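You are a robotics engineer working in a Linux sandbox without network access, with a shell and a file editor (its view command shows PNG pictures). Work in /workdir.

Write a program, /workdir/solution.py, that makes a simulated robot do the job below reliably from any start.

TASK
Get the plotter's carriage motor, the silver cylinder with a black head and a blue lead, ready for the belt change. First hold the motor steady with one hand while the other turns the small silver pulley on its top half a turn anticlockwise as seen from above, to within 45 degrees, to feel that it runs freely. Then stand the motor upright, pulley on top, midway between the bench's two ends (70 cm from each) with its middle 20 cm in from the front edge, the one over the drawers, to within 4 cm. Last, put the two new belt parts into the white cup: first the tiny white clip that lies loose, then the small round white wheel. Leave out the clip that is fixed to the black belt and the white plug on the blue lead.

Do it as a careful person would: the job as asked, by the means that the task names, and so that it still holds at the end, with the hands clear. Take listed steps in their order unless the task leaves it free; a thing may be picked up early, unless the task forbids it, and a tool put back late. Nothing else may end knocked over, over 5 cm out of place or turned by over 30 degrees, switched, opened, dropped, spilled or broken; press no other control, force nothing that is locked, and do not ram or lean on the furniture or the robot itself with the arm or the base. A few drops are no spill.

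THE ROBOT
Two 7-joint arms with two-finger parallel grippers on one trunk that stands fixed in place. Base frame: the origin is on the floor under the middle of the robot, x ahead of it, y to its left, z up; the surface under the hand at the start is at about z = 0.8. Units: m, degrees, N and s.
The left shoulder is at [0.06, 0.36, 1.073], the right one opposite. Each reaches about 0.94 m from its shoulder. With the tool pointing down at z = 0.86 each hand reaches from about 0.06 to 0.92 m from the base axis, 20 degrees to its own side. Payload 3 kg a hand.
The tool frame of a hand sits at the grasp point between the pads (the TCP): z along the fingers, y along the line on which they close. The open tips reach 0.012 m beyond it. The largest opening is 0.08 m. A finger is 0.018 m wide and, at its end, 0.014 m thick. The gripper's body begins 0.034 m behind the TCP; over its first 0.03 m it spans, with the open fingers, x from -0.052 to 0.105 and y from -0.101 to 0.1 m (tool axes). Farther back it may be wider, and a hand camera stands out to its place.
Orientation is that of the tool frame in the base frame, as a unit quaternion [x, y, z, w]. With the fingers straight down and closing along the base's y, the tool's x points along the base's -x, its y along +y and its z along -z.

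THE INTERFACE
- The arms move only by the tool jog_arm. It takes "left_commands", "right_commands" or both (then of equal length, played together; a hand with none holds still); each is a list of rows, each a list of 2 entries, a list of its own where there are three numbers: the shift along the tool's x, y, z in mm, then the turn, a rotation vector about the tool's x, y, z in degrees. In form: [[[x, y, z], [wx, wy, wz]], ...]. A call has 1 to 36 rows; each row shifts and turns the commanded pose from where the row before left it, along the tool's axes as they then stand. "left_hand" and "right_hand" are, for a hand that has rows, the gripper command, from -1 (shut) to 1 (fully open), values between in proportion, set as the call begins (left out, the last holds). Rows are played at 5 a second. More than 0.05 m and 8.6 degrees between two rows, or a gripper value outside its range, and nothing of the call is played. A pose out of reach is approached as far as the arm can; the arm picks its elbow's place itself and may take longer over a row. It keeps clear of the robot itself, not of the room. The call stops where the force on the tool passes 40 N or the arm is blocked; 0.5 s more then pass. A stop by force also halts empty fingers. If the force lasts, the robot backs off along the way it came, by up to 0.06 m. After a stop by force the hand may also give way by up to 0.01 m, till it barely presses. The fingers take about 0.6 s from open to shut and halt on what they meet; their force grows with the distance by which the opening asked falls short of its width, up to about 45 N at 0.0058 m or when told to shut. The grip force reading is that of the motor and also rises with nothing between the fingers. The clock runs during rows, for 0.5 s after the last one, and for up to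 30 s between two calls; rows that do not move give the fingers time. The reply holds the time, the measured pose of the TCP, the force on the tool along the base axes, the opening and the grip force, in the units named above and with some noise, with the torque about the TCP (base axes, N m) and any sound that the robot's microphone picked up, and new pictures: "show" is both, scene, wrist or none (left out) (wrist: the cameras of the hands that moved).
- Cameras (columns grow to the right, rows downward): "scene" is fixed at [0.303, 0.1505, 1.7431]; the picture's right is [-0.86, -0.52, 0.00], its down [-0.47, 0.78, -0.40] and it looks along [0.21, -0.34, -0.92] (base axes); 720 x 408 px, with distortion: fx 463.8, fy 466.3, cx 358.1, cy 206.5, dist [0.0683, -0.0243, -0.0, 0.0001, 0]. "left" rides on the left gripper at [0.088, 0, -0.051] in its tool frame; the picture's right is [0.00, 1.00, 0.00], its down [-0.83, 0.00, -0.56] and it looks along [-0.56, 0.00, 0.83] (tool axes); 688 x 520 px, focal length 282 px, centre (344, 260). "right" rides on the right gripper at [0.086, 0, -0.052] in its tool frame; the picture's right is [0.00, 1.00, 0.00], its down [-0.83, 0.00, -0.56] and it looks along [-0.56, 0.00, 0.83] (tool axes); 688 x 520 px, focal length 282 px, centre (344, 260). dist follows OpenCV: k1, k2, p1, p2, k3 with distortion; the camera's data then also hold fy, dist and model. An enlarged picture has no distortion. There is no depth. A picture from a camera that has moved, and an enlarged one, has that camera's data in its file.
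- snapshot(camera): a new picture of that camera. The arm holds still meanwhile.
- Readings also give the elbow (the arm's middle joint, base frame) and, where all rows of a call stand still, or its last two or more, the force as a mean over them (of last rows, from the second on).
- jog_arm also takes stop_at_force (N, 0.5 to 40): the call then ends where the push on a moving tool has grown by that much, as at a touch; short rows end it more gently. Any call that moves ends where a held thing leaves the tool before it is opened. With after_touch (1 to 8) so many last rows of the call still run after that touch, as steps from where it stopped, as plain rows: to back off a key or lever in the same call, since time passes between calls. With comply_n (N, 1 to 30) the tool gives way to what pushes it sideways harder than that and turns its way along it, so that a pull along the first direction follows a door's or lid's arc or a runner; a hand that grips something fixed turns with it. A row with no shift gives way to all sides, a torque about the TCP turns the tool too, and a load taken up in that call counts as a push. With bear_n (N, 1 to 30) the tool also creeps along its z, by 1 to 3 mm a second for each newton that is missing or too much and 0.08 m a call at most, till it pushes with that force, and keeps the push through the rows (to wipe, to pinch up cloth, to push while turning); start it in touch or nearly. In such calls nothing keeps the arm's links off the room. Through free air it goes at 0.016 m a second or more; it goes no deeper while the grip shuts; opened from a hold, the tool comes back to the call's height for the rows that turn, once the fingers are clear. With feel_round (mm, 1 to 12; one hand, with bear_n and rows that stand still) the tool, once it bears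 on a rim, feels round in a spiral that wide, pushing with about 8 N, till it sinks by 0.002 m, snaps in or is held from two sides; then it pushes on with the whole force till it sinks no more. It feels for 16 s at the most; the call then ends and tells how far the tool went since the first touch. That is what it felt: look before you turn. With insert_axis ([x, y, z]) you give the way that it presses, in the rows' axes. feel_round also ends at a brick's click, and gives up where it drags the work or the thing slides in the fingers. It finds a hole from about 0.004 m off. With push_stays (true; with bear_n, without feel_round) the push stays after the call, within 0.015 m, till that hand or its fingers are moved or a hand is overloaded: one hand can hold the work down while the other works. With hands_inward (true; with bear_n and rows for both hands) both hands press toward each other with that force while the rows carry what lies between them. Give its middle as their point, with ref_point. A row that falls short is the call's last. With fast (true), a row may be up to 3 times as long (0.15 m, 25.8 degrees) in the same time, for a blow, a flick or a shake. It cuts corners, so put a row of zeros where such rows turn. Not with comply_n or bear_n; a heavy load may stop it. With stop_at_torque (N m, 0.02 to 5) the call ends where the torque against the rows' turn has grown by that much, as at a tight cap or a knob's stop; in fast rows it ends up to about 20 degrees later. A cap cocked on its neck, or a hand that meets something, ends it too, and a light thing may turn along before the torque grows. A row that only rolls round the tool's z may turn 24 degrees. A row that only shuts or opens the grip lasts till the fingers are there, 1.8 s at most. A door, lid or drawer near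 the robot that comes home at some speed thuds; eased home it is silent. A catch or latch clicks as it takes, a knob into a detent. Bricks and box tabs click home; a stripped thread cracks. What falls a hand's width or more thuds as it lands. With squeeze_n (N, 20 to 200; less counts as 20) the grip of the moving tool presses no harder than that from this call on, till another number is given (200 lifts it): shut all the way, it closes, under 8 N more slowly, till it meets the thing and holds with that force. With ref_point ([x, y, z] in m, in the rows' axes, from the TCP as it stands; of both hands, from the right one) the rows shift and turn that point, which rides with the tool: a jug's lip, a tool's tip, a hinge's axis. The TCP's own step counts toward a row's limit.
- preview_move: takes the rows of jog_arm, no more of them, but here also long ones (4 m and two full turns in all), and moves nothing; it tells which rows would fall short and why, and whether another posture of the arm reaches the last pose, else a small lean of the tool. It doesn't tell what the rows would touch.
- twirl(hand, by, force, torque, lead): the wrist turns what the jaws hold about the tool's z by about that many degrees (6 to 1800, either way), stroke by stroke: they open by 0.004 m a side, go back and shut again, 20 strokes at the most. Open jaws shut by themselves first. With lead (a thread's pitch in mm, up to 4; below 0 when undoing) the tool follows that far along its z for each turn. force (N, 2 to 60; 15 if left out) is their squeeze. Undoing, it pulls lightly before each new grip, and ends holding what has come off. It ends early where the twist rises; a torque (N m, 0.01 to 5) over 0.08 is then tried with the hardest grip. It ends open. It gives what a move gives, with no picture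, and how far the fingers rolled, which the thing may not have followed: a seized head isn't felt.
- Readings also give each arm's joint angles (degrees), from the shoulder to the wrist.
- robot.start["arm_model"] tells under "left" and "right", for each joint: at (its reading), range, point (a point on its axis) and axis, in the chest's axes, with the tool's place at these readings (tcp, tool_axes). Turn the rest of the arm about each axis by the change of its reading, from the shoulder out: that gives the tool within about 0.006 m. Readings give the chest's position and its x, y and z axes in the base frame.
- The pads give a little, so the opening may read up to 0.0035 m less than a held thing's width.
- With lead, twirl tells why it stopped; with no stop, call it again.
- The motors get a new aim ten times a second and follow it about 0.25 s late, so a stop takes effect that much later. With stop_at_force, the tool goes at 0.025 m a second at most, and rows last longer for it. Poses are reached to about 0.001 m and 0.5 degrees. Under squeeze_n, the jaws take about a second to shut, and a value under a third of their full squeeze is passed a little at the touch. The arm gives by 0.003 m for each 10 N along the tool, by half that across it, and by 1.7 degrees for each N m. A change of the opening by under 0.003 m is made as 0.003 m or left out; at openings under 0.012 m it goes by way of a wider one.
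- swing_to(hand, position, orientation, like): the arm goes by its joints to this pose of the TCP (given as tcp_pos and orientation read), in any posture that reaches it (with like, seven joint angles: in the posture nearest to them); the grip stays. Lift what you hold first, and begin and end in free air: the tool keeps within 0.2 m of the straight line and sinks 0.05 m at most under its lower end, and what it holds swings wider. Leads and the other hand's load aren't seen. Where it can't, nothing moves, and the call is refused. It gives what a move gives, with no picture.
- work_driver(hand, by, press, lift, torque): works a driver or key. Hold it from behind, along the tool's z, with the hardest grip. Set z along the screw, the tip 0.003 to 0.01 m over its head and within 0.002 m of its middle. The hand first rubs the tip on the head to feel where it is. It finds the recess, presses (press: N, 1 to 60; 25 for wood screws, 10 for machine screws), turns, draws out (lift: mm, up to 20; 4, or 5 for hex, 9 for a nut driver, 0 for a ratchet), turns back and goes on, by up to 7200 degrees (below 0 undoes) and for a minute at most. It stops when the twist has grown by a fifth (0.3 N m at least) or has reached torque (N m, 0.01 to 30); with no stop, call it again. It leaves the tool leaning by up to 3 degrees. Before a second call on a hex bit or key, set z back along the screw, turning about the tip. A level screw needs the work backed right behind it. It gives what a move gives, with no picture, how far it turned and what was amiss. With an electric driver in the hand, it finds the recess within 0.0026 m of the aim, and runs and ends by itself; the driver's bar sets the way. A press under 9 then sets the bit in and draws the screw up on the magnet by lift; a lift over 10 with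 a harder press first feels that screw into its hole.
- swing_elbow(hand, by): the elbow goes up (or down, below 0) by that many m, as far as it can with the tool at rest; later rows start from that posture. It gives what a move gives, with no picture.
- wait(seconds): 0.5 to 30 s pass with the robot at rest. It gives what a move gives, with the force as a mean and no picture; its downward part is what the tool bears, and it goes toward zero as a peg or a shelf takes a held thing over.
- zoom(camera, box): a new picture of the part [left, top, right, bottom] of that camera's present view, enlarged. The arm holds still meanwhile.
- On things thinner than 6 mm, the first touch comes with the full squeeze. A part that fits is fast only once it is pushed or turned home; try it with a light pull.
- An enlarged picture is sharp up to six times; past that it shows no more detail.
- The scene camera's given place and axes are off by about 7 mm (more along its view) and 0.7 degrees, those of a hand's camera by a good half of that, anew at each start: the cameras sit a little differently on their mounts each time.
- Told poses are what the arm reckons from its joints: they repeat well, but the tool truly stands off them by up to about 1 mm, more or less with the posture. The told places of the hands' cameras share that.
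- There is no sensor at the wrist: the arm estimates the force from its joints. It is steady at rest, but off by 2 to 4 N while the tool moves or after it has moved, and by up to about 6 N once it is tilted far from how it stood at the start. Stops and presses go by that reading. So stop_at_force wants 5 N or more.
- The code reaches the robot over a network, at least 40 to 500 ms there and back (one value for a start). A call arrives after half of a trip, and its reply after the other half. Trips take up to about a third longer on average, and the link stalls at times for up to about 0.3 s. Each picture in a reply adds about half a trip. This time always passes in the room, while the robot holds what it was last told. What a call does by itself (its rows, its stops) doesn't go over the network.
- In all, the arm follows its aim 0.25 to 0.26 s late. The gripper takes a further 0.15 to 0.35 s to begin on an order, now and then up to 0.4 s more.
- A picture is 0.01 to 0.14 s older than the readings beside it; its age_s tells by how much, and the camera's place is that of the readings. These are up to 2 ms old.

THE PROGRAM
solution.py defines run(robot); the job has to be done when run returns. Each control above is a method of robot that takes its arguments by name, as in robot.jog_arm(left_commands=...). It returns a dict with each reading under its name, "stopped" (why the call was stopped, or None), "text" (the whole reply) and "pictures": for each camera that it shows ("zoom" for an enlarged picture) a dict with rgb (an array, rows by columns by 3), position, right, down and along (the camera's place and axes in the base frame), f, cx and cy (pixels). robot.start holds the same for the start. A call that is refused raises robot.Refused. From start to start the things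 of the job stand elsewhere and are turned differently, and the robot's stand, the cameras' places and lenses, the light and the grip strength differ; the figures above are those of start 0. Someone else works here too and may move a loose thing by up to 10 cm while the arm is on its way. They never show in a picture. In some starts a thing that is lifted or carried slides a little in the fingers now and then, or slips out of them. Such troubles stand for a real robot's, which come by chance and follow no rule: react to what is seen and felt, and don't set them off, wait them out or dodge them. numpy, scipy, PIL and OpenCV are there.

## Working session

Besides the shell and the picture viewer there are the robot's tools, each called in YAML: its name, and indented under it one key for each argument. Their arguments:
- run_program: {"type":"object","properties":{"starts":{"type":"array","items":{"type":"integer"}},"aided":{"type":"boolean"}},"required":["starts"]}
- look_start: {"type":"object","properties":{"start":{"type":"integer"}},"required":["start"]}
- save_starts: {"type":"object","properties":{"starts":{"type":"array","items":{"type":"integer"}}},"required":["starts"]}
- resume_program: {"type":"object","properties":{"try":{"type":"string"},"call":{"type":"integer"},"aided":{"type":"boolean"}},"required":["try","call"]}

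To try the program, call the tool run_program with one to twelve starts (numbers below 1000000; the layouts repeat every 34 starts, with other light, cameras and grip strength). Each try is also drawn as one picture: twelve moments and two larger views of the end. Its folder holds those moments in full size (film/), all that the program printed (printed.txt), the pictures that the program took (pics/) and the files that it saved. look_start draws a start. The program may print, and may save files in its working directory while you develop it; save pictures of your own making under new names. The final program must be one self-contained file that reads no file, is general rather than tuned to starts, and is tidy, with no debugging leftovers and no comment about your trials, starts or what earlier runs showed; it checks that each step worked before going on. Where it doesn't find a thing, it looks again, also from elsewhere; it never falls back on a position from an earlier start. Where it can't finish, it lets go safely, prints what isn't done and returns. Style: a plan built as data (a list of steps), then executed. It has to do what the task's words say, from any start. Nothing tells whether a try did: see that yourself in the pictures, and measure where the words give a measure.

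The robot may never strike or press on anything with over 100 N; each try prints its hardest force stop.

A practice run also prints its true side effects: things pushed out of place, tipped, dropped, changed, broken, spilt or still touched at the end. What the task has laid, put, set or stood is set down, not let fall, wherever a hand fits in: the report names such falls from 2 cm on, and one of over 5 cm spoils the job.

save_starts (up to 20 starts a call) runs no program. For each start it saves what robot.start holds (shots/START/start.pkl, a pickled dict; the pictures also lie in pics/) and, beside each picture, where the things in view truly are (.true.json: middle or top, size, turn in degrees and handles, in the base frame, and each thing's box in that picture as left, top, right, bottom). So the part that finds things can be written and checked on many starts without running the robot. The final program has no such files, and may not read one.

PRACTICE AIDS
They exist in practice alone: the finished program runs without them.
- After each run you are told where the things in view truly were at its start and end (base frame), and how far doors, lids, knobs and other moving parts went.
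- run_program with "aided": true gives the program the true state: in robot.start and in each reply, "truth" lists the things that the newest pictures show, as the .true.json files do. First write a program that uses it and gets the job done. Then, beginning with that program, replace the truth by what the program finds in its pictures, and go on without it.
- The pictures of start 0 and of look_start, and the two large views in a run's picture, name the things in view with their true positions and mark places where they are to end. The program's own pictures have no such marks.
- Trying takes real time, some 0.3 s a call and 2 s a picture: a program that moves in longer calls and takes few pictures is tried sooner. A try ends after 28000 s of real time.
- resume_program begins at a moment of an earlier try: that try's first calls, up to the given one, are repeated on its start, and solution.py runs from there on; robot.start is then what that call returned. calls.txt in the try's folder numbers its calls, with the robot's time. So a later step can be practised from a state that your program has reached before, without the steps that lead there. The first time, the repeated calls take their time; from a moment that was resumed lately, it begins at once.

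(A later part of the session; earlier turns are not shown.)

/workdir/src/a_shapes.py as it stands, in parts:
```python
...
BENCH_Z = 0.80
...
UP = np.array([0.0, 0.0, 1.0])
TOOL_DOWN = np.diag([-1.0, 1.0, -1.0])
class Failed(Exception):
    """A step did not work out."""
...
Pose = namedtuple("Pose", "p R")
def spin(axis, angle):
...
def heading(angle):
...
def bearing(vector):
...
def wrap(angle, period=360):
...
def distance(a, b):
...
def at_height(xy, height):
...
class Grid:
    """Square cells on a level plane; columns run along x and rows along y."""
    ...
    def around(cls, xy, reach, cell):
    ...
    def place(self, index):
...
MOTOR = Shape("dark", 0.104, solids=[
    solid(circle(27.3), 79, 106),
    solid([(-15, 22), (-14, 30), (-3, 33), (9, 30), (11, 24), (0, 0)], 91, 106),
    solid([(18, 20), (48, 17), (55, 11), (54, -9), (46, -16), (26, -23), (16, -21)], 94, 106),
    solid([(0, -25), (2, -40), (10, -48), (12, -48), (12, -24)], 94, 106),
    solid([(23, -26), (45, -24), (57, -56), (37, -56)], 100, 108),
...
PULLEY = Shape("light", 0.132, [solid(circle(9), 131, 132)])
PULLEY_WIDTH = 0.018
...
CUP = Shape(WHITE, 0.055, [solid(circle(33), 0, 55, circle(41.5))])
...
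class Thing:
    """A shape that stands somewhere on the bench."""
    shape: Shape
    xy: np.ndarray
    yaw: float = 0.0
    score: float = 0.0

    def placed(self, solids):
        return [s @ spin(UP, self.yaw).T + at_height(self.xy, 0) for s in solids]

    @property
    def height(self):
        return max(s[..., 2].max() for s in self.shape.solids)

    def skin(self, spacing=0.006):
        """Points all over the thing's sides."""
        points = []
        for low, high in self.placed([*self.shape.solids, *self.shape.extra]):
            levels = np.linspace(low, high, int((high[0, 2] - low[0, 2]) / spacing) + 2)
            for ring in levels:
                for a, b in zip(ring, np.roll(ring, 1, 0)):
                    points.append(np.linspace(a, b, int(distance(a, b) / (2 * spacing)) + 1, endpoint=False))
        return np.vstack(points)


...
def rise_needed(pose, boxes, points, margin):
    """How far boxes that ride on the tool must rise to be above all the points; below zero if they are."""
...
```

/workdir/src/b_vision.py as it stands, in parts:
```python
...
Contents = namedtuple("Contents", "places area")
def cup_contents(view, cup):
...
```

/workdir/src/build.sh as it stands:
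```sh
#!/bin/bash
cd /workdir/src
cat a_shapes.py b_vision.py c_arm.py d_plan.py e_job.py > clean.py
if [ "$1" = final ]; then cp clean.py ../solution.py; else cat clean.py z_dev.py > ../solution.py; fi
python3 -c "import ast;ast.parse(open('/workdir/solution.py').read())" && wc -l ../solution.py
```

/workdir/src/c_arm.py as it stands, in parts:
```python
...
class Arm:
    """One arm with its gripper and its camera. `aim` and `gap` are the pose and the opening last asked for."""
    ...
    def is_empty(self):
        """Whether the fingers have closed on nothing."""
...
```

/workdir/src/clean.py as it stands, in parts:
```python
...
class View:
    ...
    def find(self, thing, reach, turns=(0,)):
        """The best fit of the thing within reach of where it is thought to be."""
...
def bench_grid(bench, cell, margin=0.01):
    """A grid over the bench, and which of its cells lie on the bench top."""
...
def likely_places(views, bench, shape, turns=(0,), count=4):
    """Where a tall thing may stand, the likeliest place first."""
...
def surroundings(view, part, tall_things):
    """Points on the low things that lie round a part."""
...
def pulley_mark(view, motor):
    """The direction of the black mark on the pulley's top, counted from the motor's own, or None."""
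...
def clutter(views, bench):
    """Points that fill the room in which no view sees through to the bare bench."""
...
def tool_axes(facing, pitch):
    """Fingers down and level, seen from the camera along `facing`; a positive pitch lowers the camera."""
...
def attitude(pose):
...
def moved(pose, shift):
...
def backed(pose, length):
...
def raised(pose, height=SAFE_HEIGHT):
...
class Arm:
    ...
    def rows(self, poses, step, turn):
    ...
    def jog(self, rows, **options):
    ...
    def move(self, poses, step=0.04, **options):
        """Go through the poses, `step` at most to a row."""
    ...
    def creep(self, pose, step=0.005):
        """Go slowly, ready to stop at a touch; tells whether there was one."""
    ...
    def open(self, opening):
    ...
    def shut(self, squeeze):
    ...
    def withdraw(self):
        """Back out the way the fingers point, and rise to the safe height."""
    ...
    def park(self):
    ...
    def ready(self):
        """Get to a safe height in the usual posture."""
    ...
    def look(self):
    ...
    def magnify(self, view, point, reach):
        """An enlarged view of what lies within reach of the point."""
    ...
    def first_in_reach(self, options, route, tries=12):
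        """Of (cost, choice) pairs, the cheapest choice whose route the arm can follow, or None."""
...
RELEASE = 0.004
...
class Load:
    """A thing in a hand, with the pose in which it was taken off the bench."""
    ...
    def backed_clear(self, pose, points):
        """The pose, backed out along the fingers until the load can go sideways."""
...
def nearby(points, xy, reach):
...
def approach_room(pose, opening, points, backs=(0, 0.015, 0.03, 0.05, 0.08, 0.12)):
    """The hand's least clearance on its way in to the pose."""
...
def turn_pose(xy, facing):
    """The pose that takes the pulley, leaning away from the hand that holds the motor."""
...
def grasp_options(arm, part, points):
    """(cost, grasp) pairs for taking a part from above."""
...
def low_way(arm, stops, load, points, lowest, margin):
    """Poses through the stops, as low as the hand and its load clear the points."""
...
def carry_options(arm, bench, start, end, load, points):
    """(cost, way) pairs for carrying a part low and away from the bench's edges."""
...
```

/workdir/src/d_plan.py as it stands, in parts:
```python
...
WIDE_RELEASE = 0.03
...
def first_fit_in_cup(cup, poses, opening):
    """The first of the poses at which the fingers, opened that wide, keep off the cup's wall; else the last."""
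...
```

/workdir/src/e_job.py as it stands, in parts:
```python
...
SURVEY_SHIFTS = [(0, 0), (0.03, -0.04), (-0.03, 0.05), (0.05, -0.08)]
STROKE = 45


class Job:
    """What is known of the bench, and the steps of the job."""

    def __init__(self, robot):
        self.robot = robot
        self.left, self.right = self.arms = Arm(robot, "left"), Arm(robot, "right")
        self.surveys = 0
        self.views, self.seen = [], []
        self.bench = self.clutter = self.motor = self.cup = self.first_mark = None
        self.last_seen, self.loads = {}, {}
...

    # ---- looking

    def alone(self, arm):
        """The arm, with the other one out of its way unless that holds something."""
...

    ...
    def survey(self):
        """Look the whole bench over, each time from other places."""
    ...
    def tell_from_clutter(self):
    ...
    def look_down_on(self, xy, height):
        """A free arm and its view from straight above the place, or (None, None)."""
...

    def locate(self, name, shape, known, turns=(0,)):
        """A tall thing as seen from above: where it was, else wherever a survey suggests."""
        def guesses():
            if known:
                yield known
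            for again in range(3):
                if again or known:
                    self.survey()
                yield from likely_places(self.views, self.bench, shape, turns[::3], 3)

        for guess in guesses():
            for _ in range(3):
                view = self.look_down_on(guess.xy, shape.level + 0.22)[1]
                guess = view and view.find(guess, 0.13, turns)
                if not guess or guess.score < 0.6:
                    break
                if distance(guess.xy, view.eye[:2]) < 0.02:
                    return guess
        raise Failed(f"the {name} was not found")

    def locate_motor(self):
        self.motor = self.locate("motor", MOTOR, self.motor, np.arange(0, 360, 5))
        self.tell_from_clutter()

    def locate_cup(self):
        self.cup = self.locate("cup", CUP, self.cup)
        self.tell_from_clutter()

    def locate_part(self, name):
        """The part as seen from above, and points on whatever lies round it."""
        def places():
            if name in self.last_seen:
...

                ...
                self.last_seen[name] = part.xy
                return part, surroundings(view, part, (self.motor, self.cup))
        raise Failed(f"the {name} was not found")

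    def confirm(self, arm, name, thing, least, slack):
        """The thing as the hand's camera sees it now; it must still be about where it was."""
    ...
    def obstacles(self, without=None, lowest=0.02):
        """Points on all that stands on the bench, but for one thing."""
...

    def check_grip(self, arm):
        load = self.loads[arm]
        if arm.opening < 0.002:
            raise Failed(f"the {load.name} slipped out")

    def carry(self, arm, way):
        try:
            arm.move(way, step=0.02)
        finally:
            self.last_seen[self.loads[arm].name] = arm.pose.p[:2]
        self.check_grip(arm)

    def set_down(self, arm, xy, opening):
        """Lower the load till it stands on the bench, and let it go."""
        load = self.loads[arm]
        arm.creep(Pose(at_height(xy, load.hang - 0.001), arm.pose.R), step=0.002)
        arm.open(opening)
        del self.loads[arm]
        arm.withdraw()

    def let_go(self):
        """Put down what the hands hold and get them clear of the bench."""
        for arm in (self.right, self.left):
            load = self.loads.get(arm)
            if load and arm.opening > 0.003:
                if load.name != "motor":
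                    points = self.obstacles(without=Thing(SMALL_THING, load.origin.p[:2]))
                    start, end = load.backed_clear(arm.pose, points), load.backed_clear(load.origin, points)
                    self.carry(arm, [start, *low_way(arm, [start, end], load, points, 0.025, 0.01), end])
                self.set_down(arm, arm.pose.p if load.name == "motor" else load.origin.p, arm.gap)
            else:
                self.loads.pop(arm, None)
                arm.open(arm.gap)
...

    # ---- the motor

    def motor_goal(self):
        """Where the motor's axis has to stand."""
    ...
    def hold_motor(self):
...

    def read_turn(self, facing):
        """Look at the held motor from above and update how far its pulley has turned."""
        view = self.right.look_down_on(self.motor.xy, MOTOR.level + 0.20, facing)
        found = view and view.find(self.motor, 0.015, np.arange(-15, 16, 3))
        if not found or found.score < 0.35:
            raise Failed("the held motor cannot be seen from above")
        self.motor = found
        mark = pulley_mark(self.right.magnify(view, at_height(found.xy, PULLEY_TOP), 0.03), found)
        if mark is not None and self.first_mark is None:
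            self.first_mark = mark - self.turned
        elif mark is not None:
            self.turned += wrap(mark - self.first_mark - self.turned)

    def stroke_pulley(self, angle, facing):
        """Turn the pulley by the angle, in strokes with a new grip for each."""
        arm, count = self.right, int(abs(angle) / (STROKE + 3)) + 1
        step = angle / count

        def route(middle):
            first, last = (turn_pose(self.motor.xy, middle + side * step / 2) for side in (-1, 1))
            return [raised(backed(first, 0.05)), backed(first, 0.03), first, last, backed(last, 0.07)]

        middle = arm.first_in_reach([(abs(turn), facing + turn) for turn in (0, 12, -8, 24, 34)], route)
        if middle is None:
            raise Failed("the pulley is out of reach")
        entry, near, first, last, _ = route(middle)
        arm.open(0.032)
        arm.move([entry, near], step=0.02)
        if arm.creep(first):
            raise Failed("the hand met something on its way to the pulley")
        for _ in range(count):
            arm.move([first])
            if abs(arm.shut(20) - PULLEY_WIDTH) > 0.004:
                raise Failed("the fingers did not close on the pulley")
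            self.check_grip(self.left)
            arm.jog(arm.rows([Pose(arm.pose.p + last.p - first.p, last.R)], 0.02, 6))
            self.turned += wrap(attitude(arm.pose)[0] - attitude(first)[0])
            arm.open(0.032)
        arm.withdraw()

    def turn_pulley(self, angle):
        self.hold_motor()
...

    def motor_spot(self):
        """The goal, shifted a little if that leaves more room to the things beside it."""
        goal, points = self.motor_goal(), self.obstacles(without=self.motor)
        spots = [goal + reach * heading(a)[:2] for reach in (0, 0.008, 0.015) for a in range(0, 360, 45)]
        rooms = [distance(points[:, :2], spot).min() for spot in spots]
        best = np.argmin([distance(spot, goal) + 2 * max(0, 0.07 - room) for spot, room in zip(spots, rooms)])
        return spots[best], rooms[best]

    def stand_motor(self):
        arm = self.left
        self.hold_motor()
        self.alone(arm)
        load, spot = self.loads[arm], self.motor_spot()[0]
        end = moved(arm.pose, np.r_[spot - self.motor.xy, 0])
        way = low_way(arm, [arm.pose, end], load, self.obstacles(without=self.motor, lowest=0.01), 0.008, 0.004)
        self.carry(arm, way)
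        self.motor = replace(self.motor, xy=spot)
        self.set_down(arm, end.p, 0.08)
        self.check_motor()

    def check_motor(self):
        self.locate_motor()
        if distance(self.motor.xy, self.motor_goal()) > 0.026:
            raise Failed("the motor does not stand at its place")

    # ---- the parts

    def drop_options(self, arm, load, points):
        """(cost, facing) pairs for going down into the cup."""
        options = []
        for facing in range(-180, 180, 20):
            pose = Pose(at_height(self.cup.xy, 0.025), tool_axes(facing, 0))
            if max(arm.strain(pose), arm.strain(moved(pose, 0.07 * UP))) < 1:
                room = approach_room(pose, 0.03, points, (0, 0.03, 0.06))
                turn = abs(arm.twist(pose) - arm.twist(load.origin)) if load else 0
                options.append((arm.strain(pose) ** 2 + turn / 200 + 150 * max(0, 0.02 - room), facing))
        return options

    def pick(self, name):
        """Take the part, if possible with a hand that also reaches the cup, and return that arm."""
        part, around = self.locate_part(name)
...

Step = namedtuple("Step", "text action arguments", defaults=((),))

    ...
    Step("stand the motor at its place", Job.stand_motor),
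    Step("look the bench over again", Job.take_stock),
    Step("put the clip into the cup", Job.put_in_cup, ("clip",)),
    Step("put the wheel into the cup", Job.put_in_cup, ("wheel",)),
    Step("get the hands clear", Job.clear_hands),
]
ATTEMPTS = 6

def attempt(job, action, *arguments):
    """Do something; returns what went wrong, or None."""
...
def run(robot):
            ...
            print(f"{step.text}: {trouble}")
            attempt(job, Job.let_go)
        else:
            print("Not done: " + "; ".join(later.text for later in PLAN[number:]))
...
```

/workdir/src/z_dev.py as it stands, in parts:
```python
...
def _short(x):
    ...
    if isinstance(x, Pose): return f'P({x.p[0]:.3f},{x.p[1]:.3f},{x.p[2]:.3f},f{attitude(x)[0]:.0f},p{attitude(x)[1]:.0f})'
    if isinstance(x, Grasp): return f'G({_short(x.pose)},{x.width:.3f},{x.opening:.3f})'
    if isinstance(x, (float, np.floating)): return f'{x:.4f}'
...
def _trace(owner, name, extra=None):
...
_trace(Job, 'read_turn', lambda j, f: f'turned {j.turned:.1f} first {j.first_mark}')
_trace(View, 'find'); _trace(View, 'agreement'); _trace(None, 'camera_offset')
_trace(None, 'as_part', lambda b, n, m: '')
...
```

```bash
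cd /workdir/src; cat > ../dev/ed.py <<'E'
def sub(f,a,b,n=1):
    f='/workdir/src/'+f
    s=open(f).read(); assert s.count(a)>=1,(f,a[:60]); s=s.replace(a,b) if n==0 else s.replace(a,b,n); open(f,'w').write(s)
def cut(f,a,b,new=''):
    f='/workdir/src/'+f
    s=open(f).read(); i=s.index(a); j=s.index(b,i); open(f,'w').write(s[:i]+new+s[j:])
E
PYTHONPATH=../dev python3 - <<'E'
from ed import *
cut('a_shapes.py','    @property\n    def height','    def skin')
f='e_job.py'
sub(f,'STROKE = 45\n','''STROKE = 45
PULLEY_OPENING = 0.032
# The least area (mm2) that each part adds to what shows in the cup.
LEAST_AREA = {"clip": 30, "wheel": 130}
''')
cut(f,'        self.bench = self.clutter = ','    # ---- looking','''        self.bench = self.clutter = self.motor = self.pulley = self.cup = self.contents = self.first_mark = None
        self.turned = 0
        self.loads, self.last_seen = {}, {}
        self.area_without, self.released = {}, set()

''')
cut(f,'    def locate(self','    def locate_part','''    def locate(self, name, shape, known, turns=(0,)):
        """A tall thing, the arm above it and its view: where it was, else wherever a survey suggests."""
        def guesses():
            if known:
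                yield known
            for again in range(3):
                if again or known:
                    self.survey()
                yield from likely_places(self.views, self.bench, shape, turns[::3], 3)

        for guess in guesses():
            for _ in range(3):
                arm, view = self.look_down_on(guess.xy, shape.level + 0.22)
                guess = view and view.find(guess, 0.13, turns)
                if not guess or guess.score < 0.6:
                    break
                if distance(guess.xy, view.eye[:2]) < 0.02:
                    return guess, arm, view
        raise Failed(f"the {name} was not found")

    def locate_motor(self):
        self.motor = self.locate("motor", MOTOR, self.motor, np.arange(0, 360, 5))[0]
        self.tell_from_clutter()

    def locate_cup(self):
        """Find the cup and look at what lies in it."""
        self.cup, arm, view = self.locate("cup", CUP, self.cup)
        self.contents = cup_contents(arm.magnify(view, at_height(self.cup.xy, 0), 0.06), self.cup)
        self.tell_from_clutter()

''')
sub(f,'''        """The part as seen from above, and points on whatever lies round it."""''','''        """The part as seen from above and points on whatever lies round it, or None."""''')
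sub(f,'''                return part, surroundings(view, part, (self.motor, self.cup))
        raise Failed(f"the {name} was not found")''','''                return part, surroundings(view, part, (self.motor, self.cup))
        return None''')
cut(f,'    def check_grip','    # ---- the motor','''    def check_grip(self, arm):
        if arm.is_empty():
            raise Failed(f"the {self.loads[arm].name} slipped out")

    def carry(self, arm, way):
        try:
            arm.move(way, step=0.02)
        finally:
            self.last_seen[self.loads[arm].name] = arm.pose.p[:2]
        self.check_grip(arm)

    def set_down(self, arm, xy):
        """Lower the load till it stands on the bench, and let it go."""
        arm.creep(Pose(at_height(xy, self.loads[arm].hang - 0.001), arm.aim.R), step=0.002)
        arm.open(arm.gap)
        del self.loads[arm]
        arm.withdraw()

    def let_go(self):
        """Put down what the hands hold and get them clear of the bench."""
        for arm in (self.right, self.left):
            if arm.is_empty():
                self.loads.pop(arm, None)
            elif arm not in self.loads:
                arm.open(arm.gap)
            elif self.loads[arm].name == "motor":
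                self.set_down(arm, arm.aim.p)
            else:
                self.set_aside(arm, arm.aim.p[:2])
            arm.withdraw()

''')
cut(f,'    def read_turn','    def turn_pulley','''    def read_turn(self, facing):
        """Look at the held motor from above and update where its pulley is and how far it has turned."""
        view = self.right.look_down_on(self.motor.xy, MOTOR.level + 0.20, facing)
        found = view and view.find(self.motor, 0.015, np.arange(-15, 16, 3))
        if not found or found.score < 0.35:
            raise Failed("the held motor cannot be seen from above")
        self.motor = found
        close = self.right.magnify(view, at_height(found.xy, PULLEY.level), 0.03)
        self.pulley = close.find(Thing(PULLEY, found.xy), 0.01)
        if self.pulley.score < 0.5:
            raise Failed("the pulley was not found")
        mark = pulley_mark(close, self.pulley)
        if mark is not None and self.first_mark is None:
            self.first_mark = mark - found.yaw - self.turned
        elif mark is not None:
            self.turned += wrap(mark - found.yaw - self.first_mark - self.turned)

    def stroke_pulley(self, angle, facing):
        """Turn the pulley by the angle, in strokes with a new grip for each."""
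        arm, count = self.right, int(abs(angle) / (STROKE + 3)) + 1
        step = angle / count

        def route(middle):
            first, last = (turn_pose(self.pulley.xy, middle + side * step / 2) for side in (-1, 1))
            return [raised(backed(first, 0.05)), backed(first, 0.03), first, last, backed(last, 0.07)]

        middle = arm.first_in_reach([(abs(turn), facing + turn) for turn in (0, 12, -8, 24, 34)], route)
        if middle is None:
            raise Failed("the pulley is out of reach")
        entry, near, first, last, _ = route(middle)
        arm.open(PULLEY_OPENING)
        arm.move([entry, near], step=0.02)
        if arm.creep(first):
            raise Failed("the hand met something on its way to the pulley")
        for stroke in range(count):
            if stroke:
                arm.move([first])
            if abs(arm.shut(20) - PULLEY_WIDTH) > 0.004:
                raise Failed("the fingers did not close on the pulley")
            self.check_grip(self.left)
            arm.jog(arm.rows([last], 0.02, 6))
            self.turned += wrap(attitude(arm.pose)[0] - attitude(first)[0])
            arm.open(PULLEY_OPENING)
        arm.withdraw()

''')
cut(f,'    def motor_spot','Step = namedtuple','''    def motor_spot(self):
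        """The goal, shifted a little if that leaves more room to the things beside it."""
        goal, points = self.motor_goal(), self.obstacles(without=self.motor)
        spots = [goal + reach * heading(a)[:2] for reach in (0, 0.008, 0.015) for a in range(0, 360, 45)]
        return min(spots, key=lambda xy: distance(xy, goal) + 2 * max(0, 0.07 - distance(points[:, :2], xy).min()))

    def motor_stands(self):
        """Whether the motor stands free and upright at its place."""
        if self.left in self.loads:
            return False
        self.locate_motor()
        return distance(self.motor.xy, self.motor_goal()) < 0.026

    def stand_motor(self):
        if self.motor_stands():
            return
        self.hold_motor()
        arm = self.alone(self.left)
        spot, points = self.motor_spot(), self.obstacles(without=self.motor, lowest=0.01)
        end = moved(arm.aim, np.r_[spot - self.motor.xy, 0])
        self.carry(arm, low_way(arm, [arm.aim, end], self.loads[arm], points, 0.008, 0.004))
        self.motor = replace(self.motor, xy=spot)
        self.set_down(arm, end.p)
        if not self.motor_stands():
            raise Failed("the motor does not stand at its place")

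    # ---- the parts

    def pick(self, name, part, around):
        """Take the part, if possible with a hand that also reaches the cup, and return that arm."""
        points = nearby(np.vstack([self.obstacles(without=part), around]), part.xy, 0.25)
        options = {arm: grasp_options(arm, part, points) for arm in self.arms}

        def effort(arm):
            axes = tool_axes(bearing(self.cup.xy - arm.shoulder[:2]), 0)
            strain = max(arm.strain(Pose(at_height(self.cup.xy, height), axes)) for height in (0.03, 0.1))
            return min((cost for cost, _ in options[arm]), default=np.inf) + (strain ** 2 if strain < 1 else 2.5)

        def route(grasp):
            return [raised(backed(grasp.pose, 0.12)), backed(grasp.pose, 0.12), backed(grasp.pose, 0.06), grasp.pose]

        for arm in sorted(self.arms, key=effort):
            self.alone(arm).ready()
            grasp = arm.first_in_reach(options[arm], route)
            if grasp:
                break
        else:
            raise Failed(f"the {name} is out of reach")
        arm.open(grasp.opening)
        arm.move(route(grasp)[:1])
        arm.move(route(grasp)[1:-1], step=0.02)
        seen = self.confirm(arm, name, part, 0.15, 0.009)
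        pose = moved(grasp.pose, np.r_[(seen.xy - part.xy) / 2, 0])
        if arm.creep(pose) and distance(arm.pose.p, pose.p) > 0.003:
            raise Failed(f"the hand met something on its way to the {name}")
        width = arm.shut(25)
        if not 0.003 < width < max(part.shape.size) + 0.004:
            raise Failed(f"the fingers did not close on the {name}")
        self.loads[arm] = Load(name, width, 0.013, arm.pose)
        self.area_without.setdefault(name, self.contents.area)
        self.seen = [(eye, blob) for eye, blob in self.seen if distance(blob.xy, part.xy) > 0.017]
        self.clutter = self.clutter[distance(self.clutter[:, :2], part.xy) > 0.025]
        return arm

    def carry_to(self, arm, ends, points):
        """Carry the load to just short of the first of the end poses that can be reached; returns that, or None."""
        load = self.loads[arm]
        start = load.backed_clear(arm.aim, points) if load.rise_needed(arm.aim, points, 0.005) > 0 else arm.aim
        for end in ends:
            options = carry_options(arm, self.bench, start, load.backed_clear(end, points), load, points)
            way = arm.first_in_reach(options, lambda poses: [start, *poses[::4], poses[-1], end], 4)
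            if way:
                self.carry(arm, [start, *way])
                return end
        return None

    def set_aside(self, arm, towards):
        """Put the load down on the free spot nearest to a place, where both hands reach it."""
        load, points = self.loads[arm], self.obstacles(lowest=0)
        grid, top = bench_grid(self.bench, 0.03, margin=0.09)
        spots = [xy for xy in grid.xy[top] if all(a.strain(Pose(at_height(xy, 0.02), TOOL_DOWN)) < 0.9 for a in self.arms)]
        spots.sort(key=lambda xy: distance(xy, towards) + 10 * max(0, 0.07 - distance(points[:, :2], xy).min()))
        ends = []
        for xy, turn in itertools.product(spots[:12], (0, -45, 45)):
            turn += bearing(xy - arm.shoulder[:2]) - bearing(load.origin.p - arm.shoulder)
            ends.append(Pose(at_height(xy, load.hang), spin(UP, turn) @ load.origin.R))
        ends = [end for end in ends if approach_room(end, arm.gap, nearby(points, end.p[:2], 0.2)) > 0.008]
        end = self.carry_to(arm, [*ends, load.origin], self.obstacles())
        if end is None:
            raise Failed(f"there is no way to put the {load.name} down")
        self.set_down(arm, end.p)

    def carry_to_cup(self, arm):
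        """Bring the load above the cup; returns the pose in which to let it go, or None if that is out of reach."""
        load = self.loads[arm]
        for _ in range(4):
            options = drop_options(arm, self.cup, self.contents, load, self.obstacles(without=self.cup))
            ends = [pose for _, pose in sorted(options, key=lambda option: option[0])[:8]]
            rim_level = nearby(Grid.around(self.cup.xy, 0.14, 0.014).points(CUP.level).reshape(-1, 3), self.cup.xy, 0.14)
            end = self.carry_to(arm, ends, np.vstack([self.obstacles(), rim_level]))
            if end is None:
                return None
            found = arm.look().find(self.cup, 0.12)
            if found.score > 0.45 and distance(found.xy, self.cup.xy) < 0.007:
                return moved(end, np.r_[found.xy - self.cup.xy, 0])
            if found.score <= 0.45:
                view = arm.look_down_on(self.cup.xy, CUP.level + 0.22)
                found = view and view.find(self.cup, 0.13)
                if not found or found.score < 0.55:
                    break
            self.cup = found
        raise Failed("the cup is no longer where it was")

    def release_in_cup(self, arm, pose):
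        """Go down into the cup, ease the grip there, and open wider where the cup leaves room for that."""
        load = self.loads[arm]
        arm.creep(pose)
        self.check_grip(arm)
        if arm.pose.p[2] - load.hang > BENCH_Z + CUP.level - 0.015:
            raise Failed(f"the {load.name} did not go down into the cup")
        arm.open(max(0.012, load.width + RELEASE))
        del self.loads[arm]
        self.released.add(load.name)
        way_out = [backed(arm.aim, length) for length in np.arange(0, 0.05, 0.002)]
        arm.move([first_fit_in_cup(self.cup, way_out, WIDE_RELEASE + 0.002)], step=0.005)
        arm.open(WIDE_RELEASE)
        arm.withdraw()

    def shows_in_cup(self, name):
        self.locate_cup()
        return self.contents.area > self.area_without.get(name, np.inf) + LEAST_AREA[name]

    def put_in_cup(self, name):
        for _ in range(4):
            if self.shows_in_cup(name):
                return
            found = self.locate_part(name)
            if not found and name in self.released:
                print(f"The {name} was let go in the cup and is nowhere on the bench, but it does not show clearly.")
                return
            if not found:
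                raise Failed(f"the {name} was not found")
            arm = self.pick(name, *found)
            pose = self.carry_to_cup(arm)
            if pose:
                self.release_in_cup(arm, pose)
            else:
                self.set_aside(arm, (self.last_seen[name] + self.cup.xy) / 2)
        raise Failed(f"the {name} is not in the cup")

    def clear_hands(self):
        for arm in self.arms:
            arm.park()


''')
sub(f,'''    Step("look the bench over again", Job.take_stock),''','''    Step("look the bench over again", Job.survey),''')
sub(f,'''    Step("get the hands clear"''','''    Step("see that the motor still stands at its place", Job.stand_motor),
    Step("get the hands clear"''')
sub(f,'ATTEMPTS = 6','ATTEMPTS = 8')
sub(f,'''            attempt(job, Job.let_go)
''','''            for _ in range(3):
                if attempt(job, Job.let_go) is None:
                    break
''')
f='z_dev.py'
sub(f,"_trace(View, 'find'); _trace(View, 'agreement');","_trace(View, 'find'); _trace(Job, 'locate_cup', lambda j: f'area {j.contents.area:.0f} at {j.contents.places.mean(0).round(3) if len(j.contents.places) else None}'); _trace(Job, 'pick'); _trace(Job, 'set_aside');")
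sub(f,"{x.width:.3f},","")
E
./build.sh; awk 'length>120{print FILENAME": "FNR": "length}' [a-e]_*.py; python3 -m pyflakes clean.py 2>&1 | head
```

```text
1449 ../solution.py
e_job.py: 367: 123
e_job.py: 385: 121
python3.13: No module named pyflakes
```

```bash
cd /workdir/dev; PYTHONPATH=. python3 - <<'E'
from ed import *
sub('e_job.py','''        spots = [xy for xy in grid.xy[top] if all(a.strain(Pose(at_height(xy, 0.02), TOOL_DOWN)) < 0.9 for a in self.arms)]''',
'''        spots = [xy for xy in grid.xy[top]
                 if all(either.strain(Pose(at_height(xy, 0.02), TOOL_DOWN)) < 0.9 for either in self.arms)]''')
sub('e_job.py','''            rim_level = nearby(Grid.around(self.cup.xy, 0.14, 0.014).points(CUP.level).reshape(-1, 3), self.cup.xy, 0.14)
            end = self.carry_to(arm, ends, np.vstack([self.obstacles(), rim_level]))''','''            rim_level = Grid.around(self.cup.xy, 0.14, 0.014).points(CUP.level).reshape(-1, 3)
            end = self.carry_to(arm, ends, np.vstack([self.obstacles(), nearby(rim_level, self.cup.xy, 0.14)]))''')
E
../src/build.sh; cat > q5.py <<'E'
from lg import *
import time
class FR:
    def __init__(s): s.start=pickle.load(open('/workdir/runs/008_start18/log.pkl','rb'))[0][2]
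a=Arm(FR(),'right'); cup=Thing(CUP,np.array([0.6,-0.25]))
pts=Thing(MOTOR,np.array([0.5,-0.03])).skin()
for name,w,cont in (('clip',0.008,Contents(np.zeros((0,2)),0)),('wheel',0.0148,Contents(np.array([(x,y) for x in (0.008,0.013,0.018) for y in (-0.008,0,0.008)]),200))):
    t=time.time(); load=Load(name,w,0.013,Pose(np.array([0.6,-0.4,0.815]),tool_axes(30,0)))
    o=sorted(drop_options(a,cup,cont,load,pts),key=lambda o:o[0]); print(time.time()-t)
    for c,p in o[:5]: print(round(c,2),p.p,np.round(attitude(p)))
    p=o[0][1]; print(first_fit_in_cup(cup,[backed(p,l) for l in np.arange(0,0.05,0.002)],0.032).p)
E
python3 q5.py
```

```text
1450 ../solution.py
0.3168952465057373
0.84 [ 0.5908 -0.2577  0.83  ] [40. -8.]
0.84 [ 0.6092 -0.2423  0.83  ] [40.  8.]
0.86 [ 0.606  -0.2396  0.83  ] [60.  8.]
0.87 [ 0.594  -0.2604  0.83  ] [60. -8.]
0.91 [ 0.5887 -0.2541  0.83  ] [20. -8.]
[ 0.5929 -0.2559  0.8498]
0.43406105041503906
1.91 [ 0.5925 -0.2527  0.835 ] [ 20. -15.]
1.98 [ 0.592 -0.25   0.835] [  0. -15.]
2.05 [ 0.5925 -0.2473  0.835 ] [-20. -15.]
2.07 [ 0.6   -0.25   0.841] [40.  0.]
2.1 [ 0.6   -0.25   0.841] [60.  0.]
[ 0.5959 -0.2515  0.8485]
```

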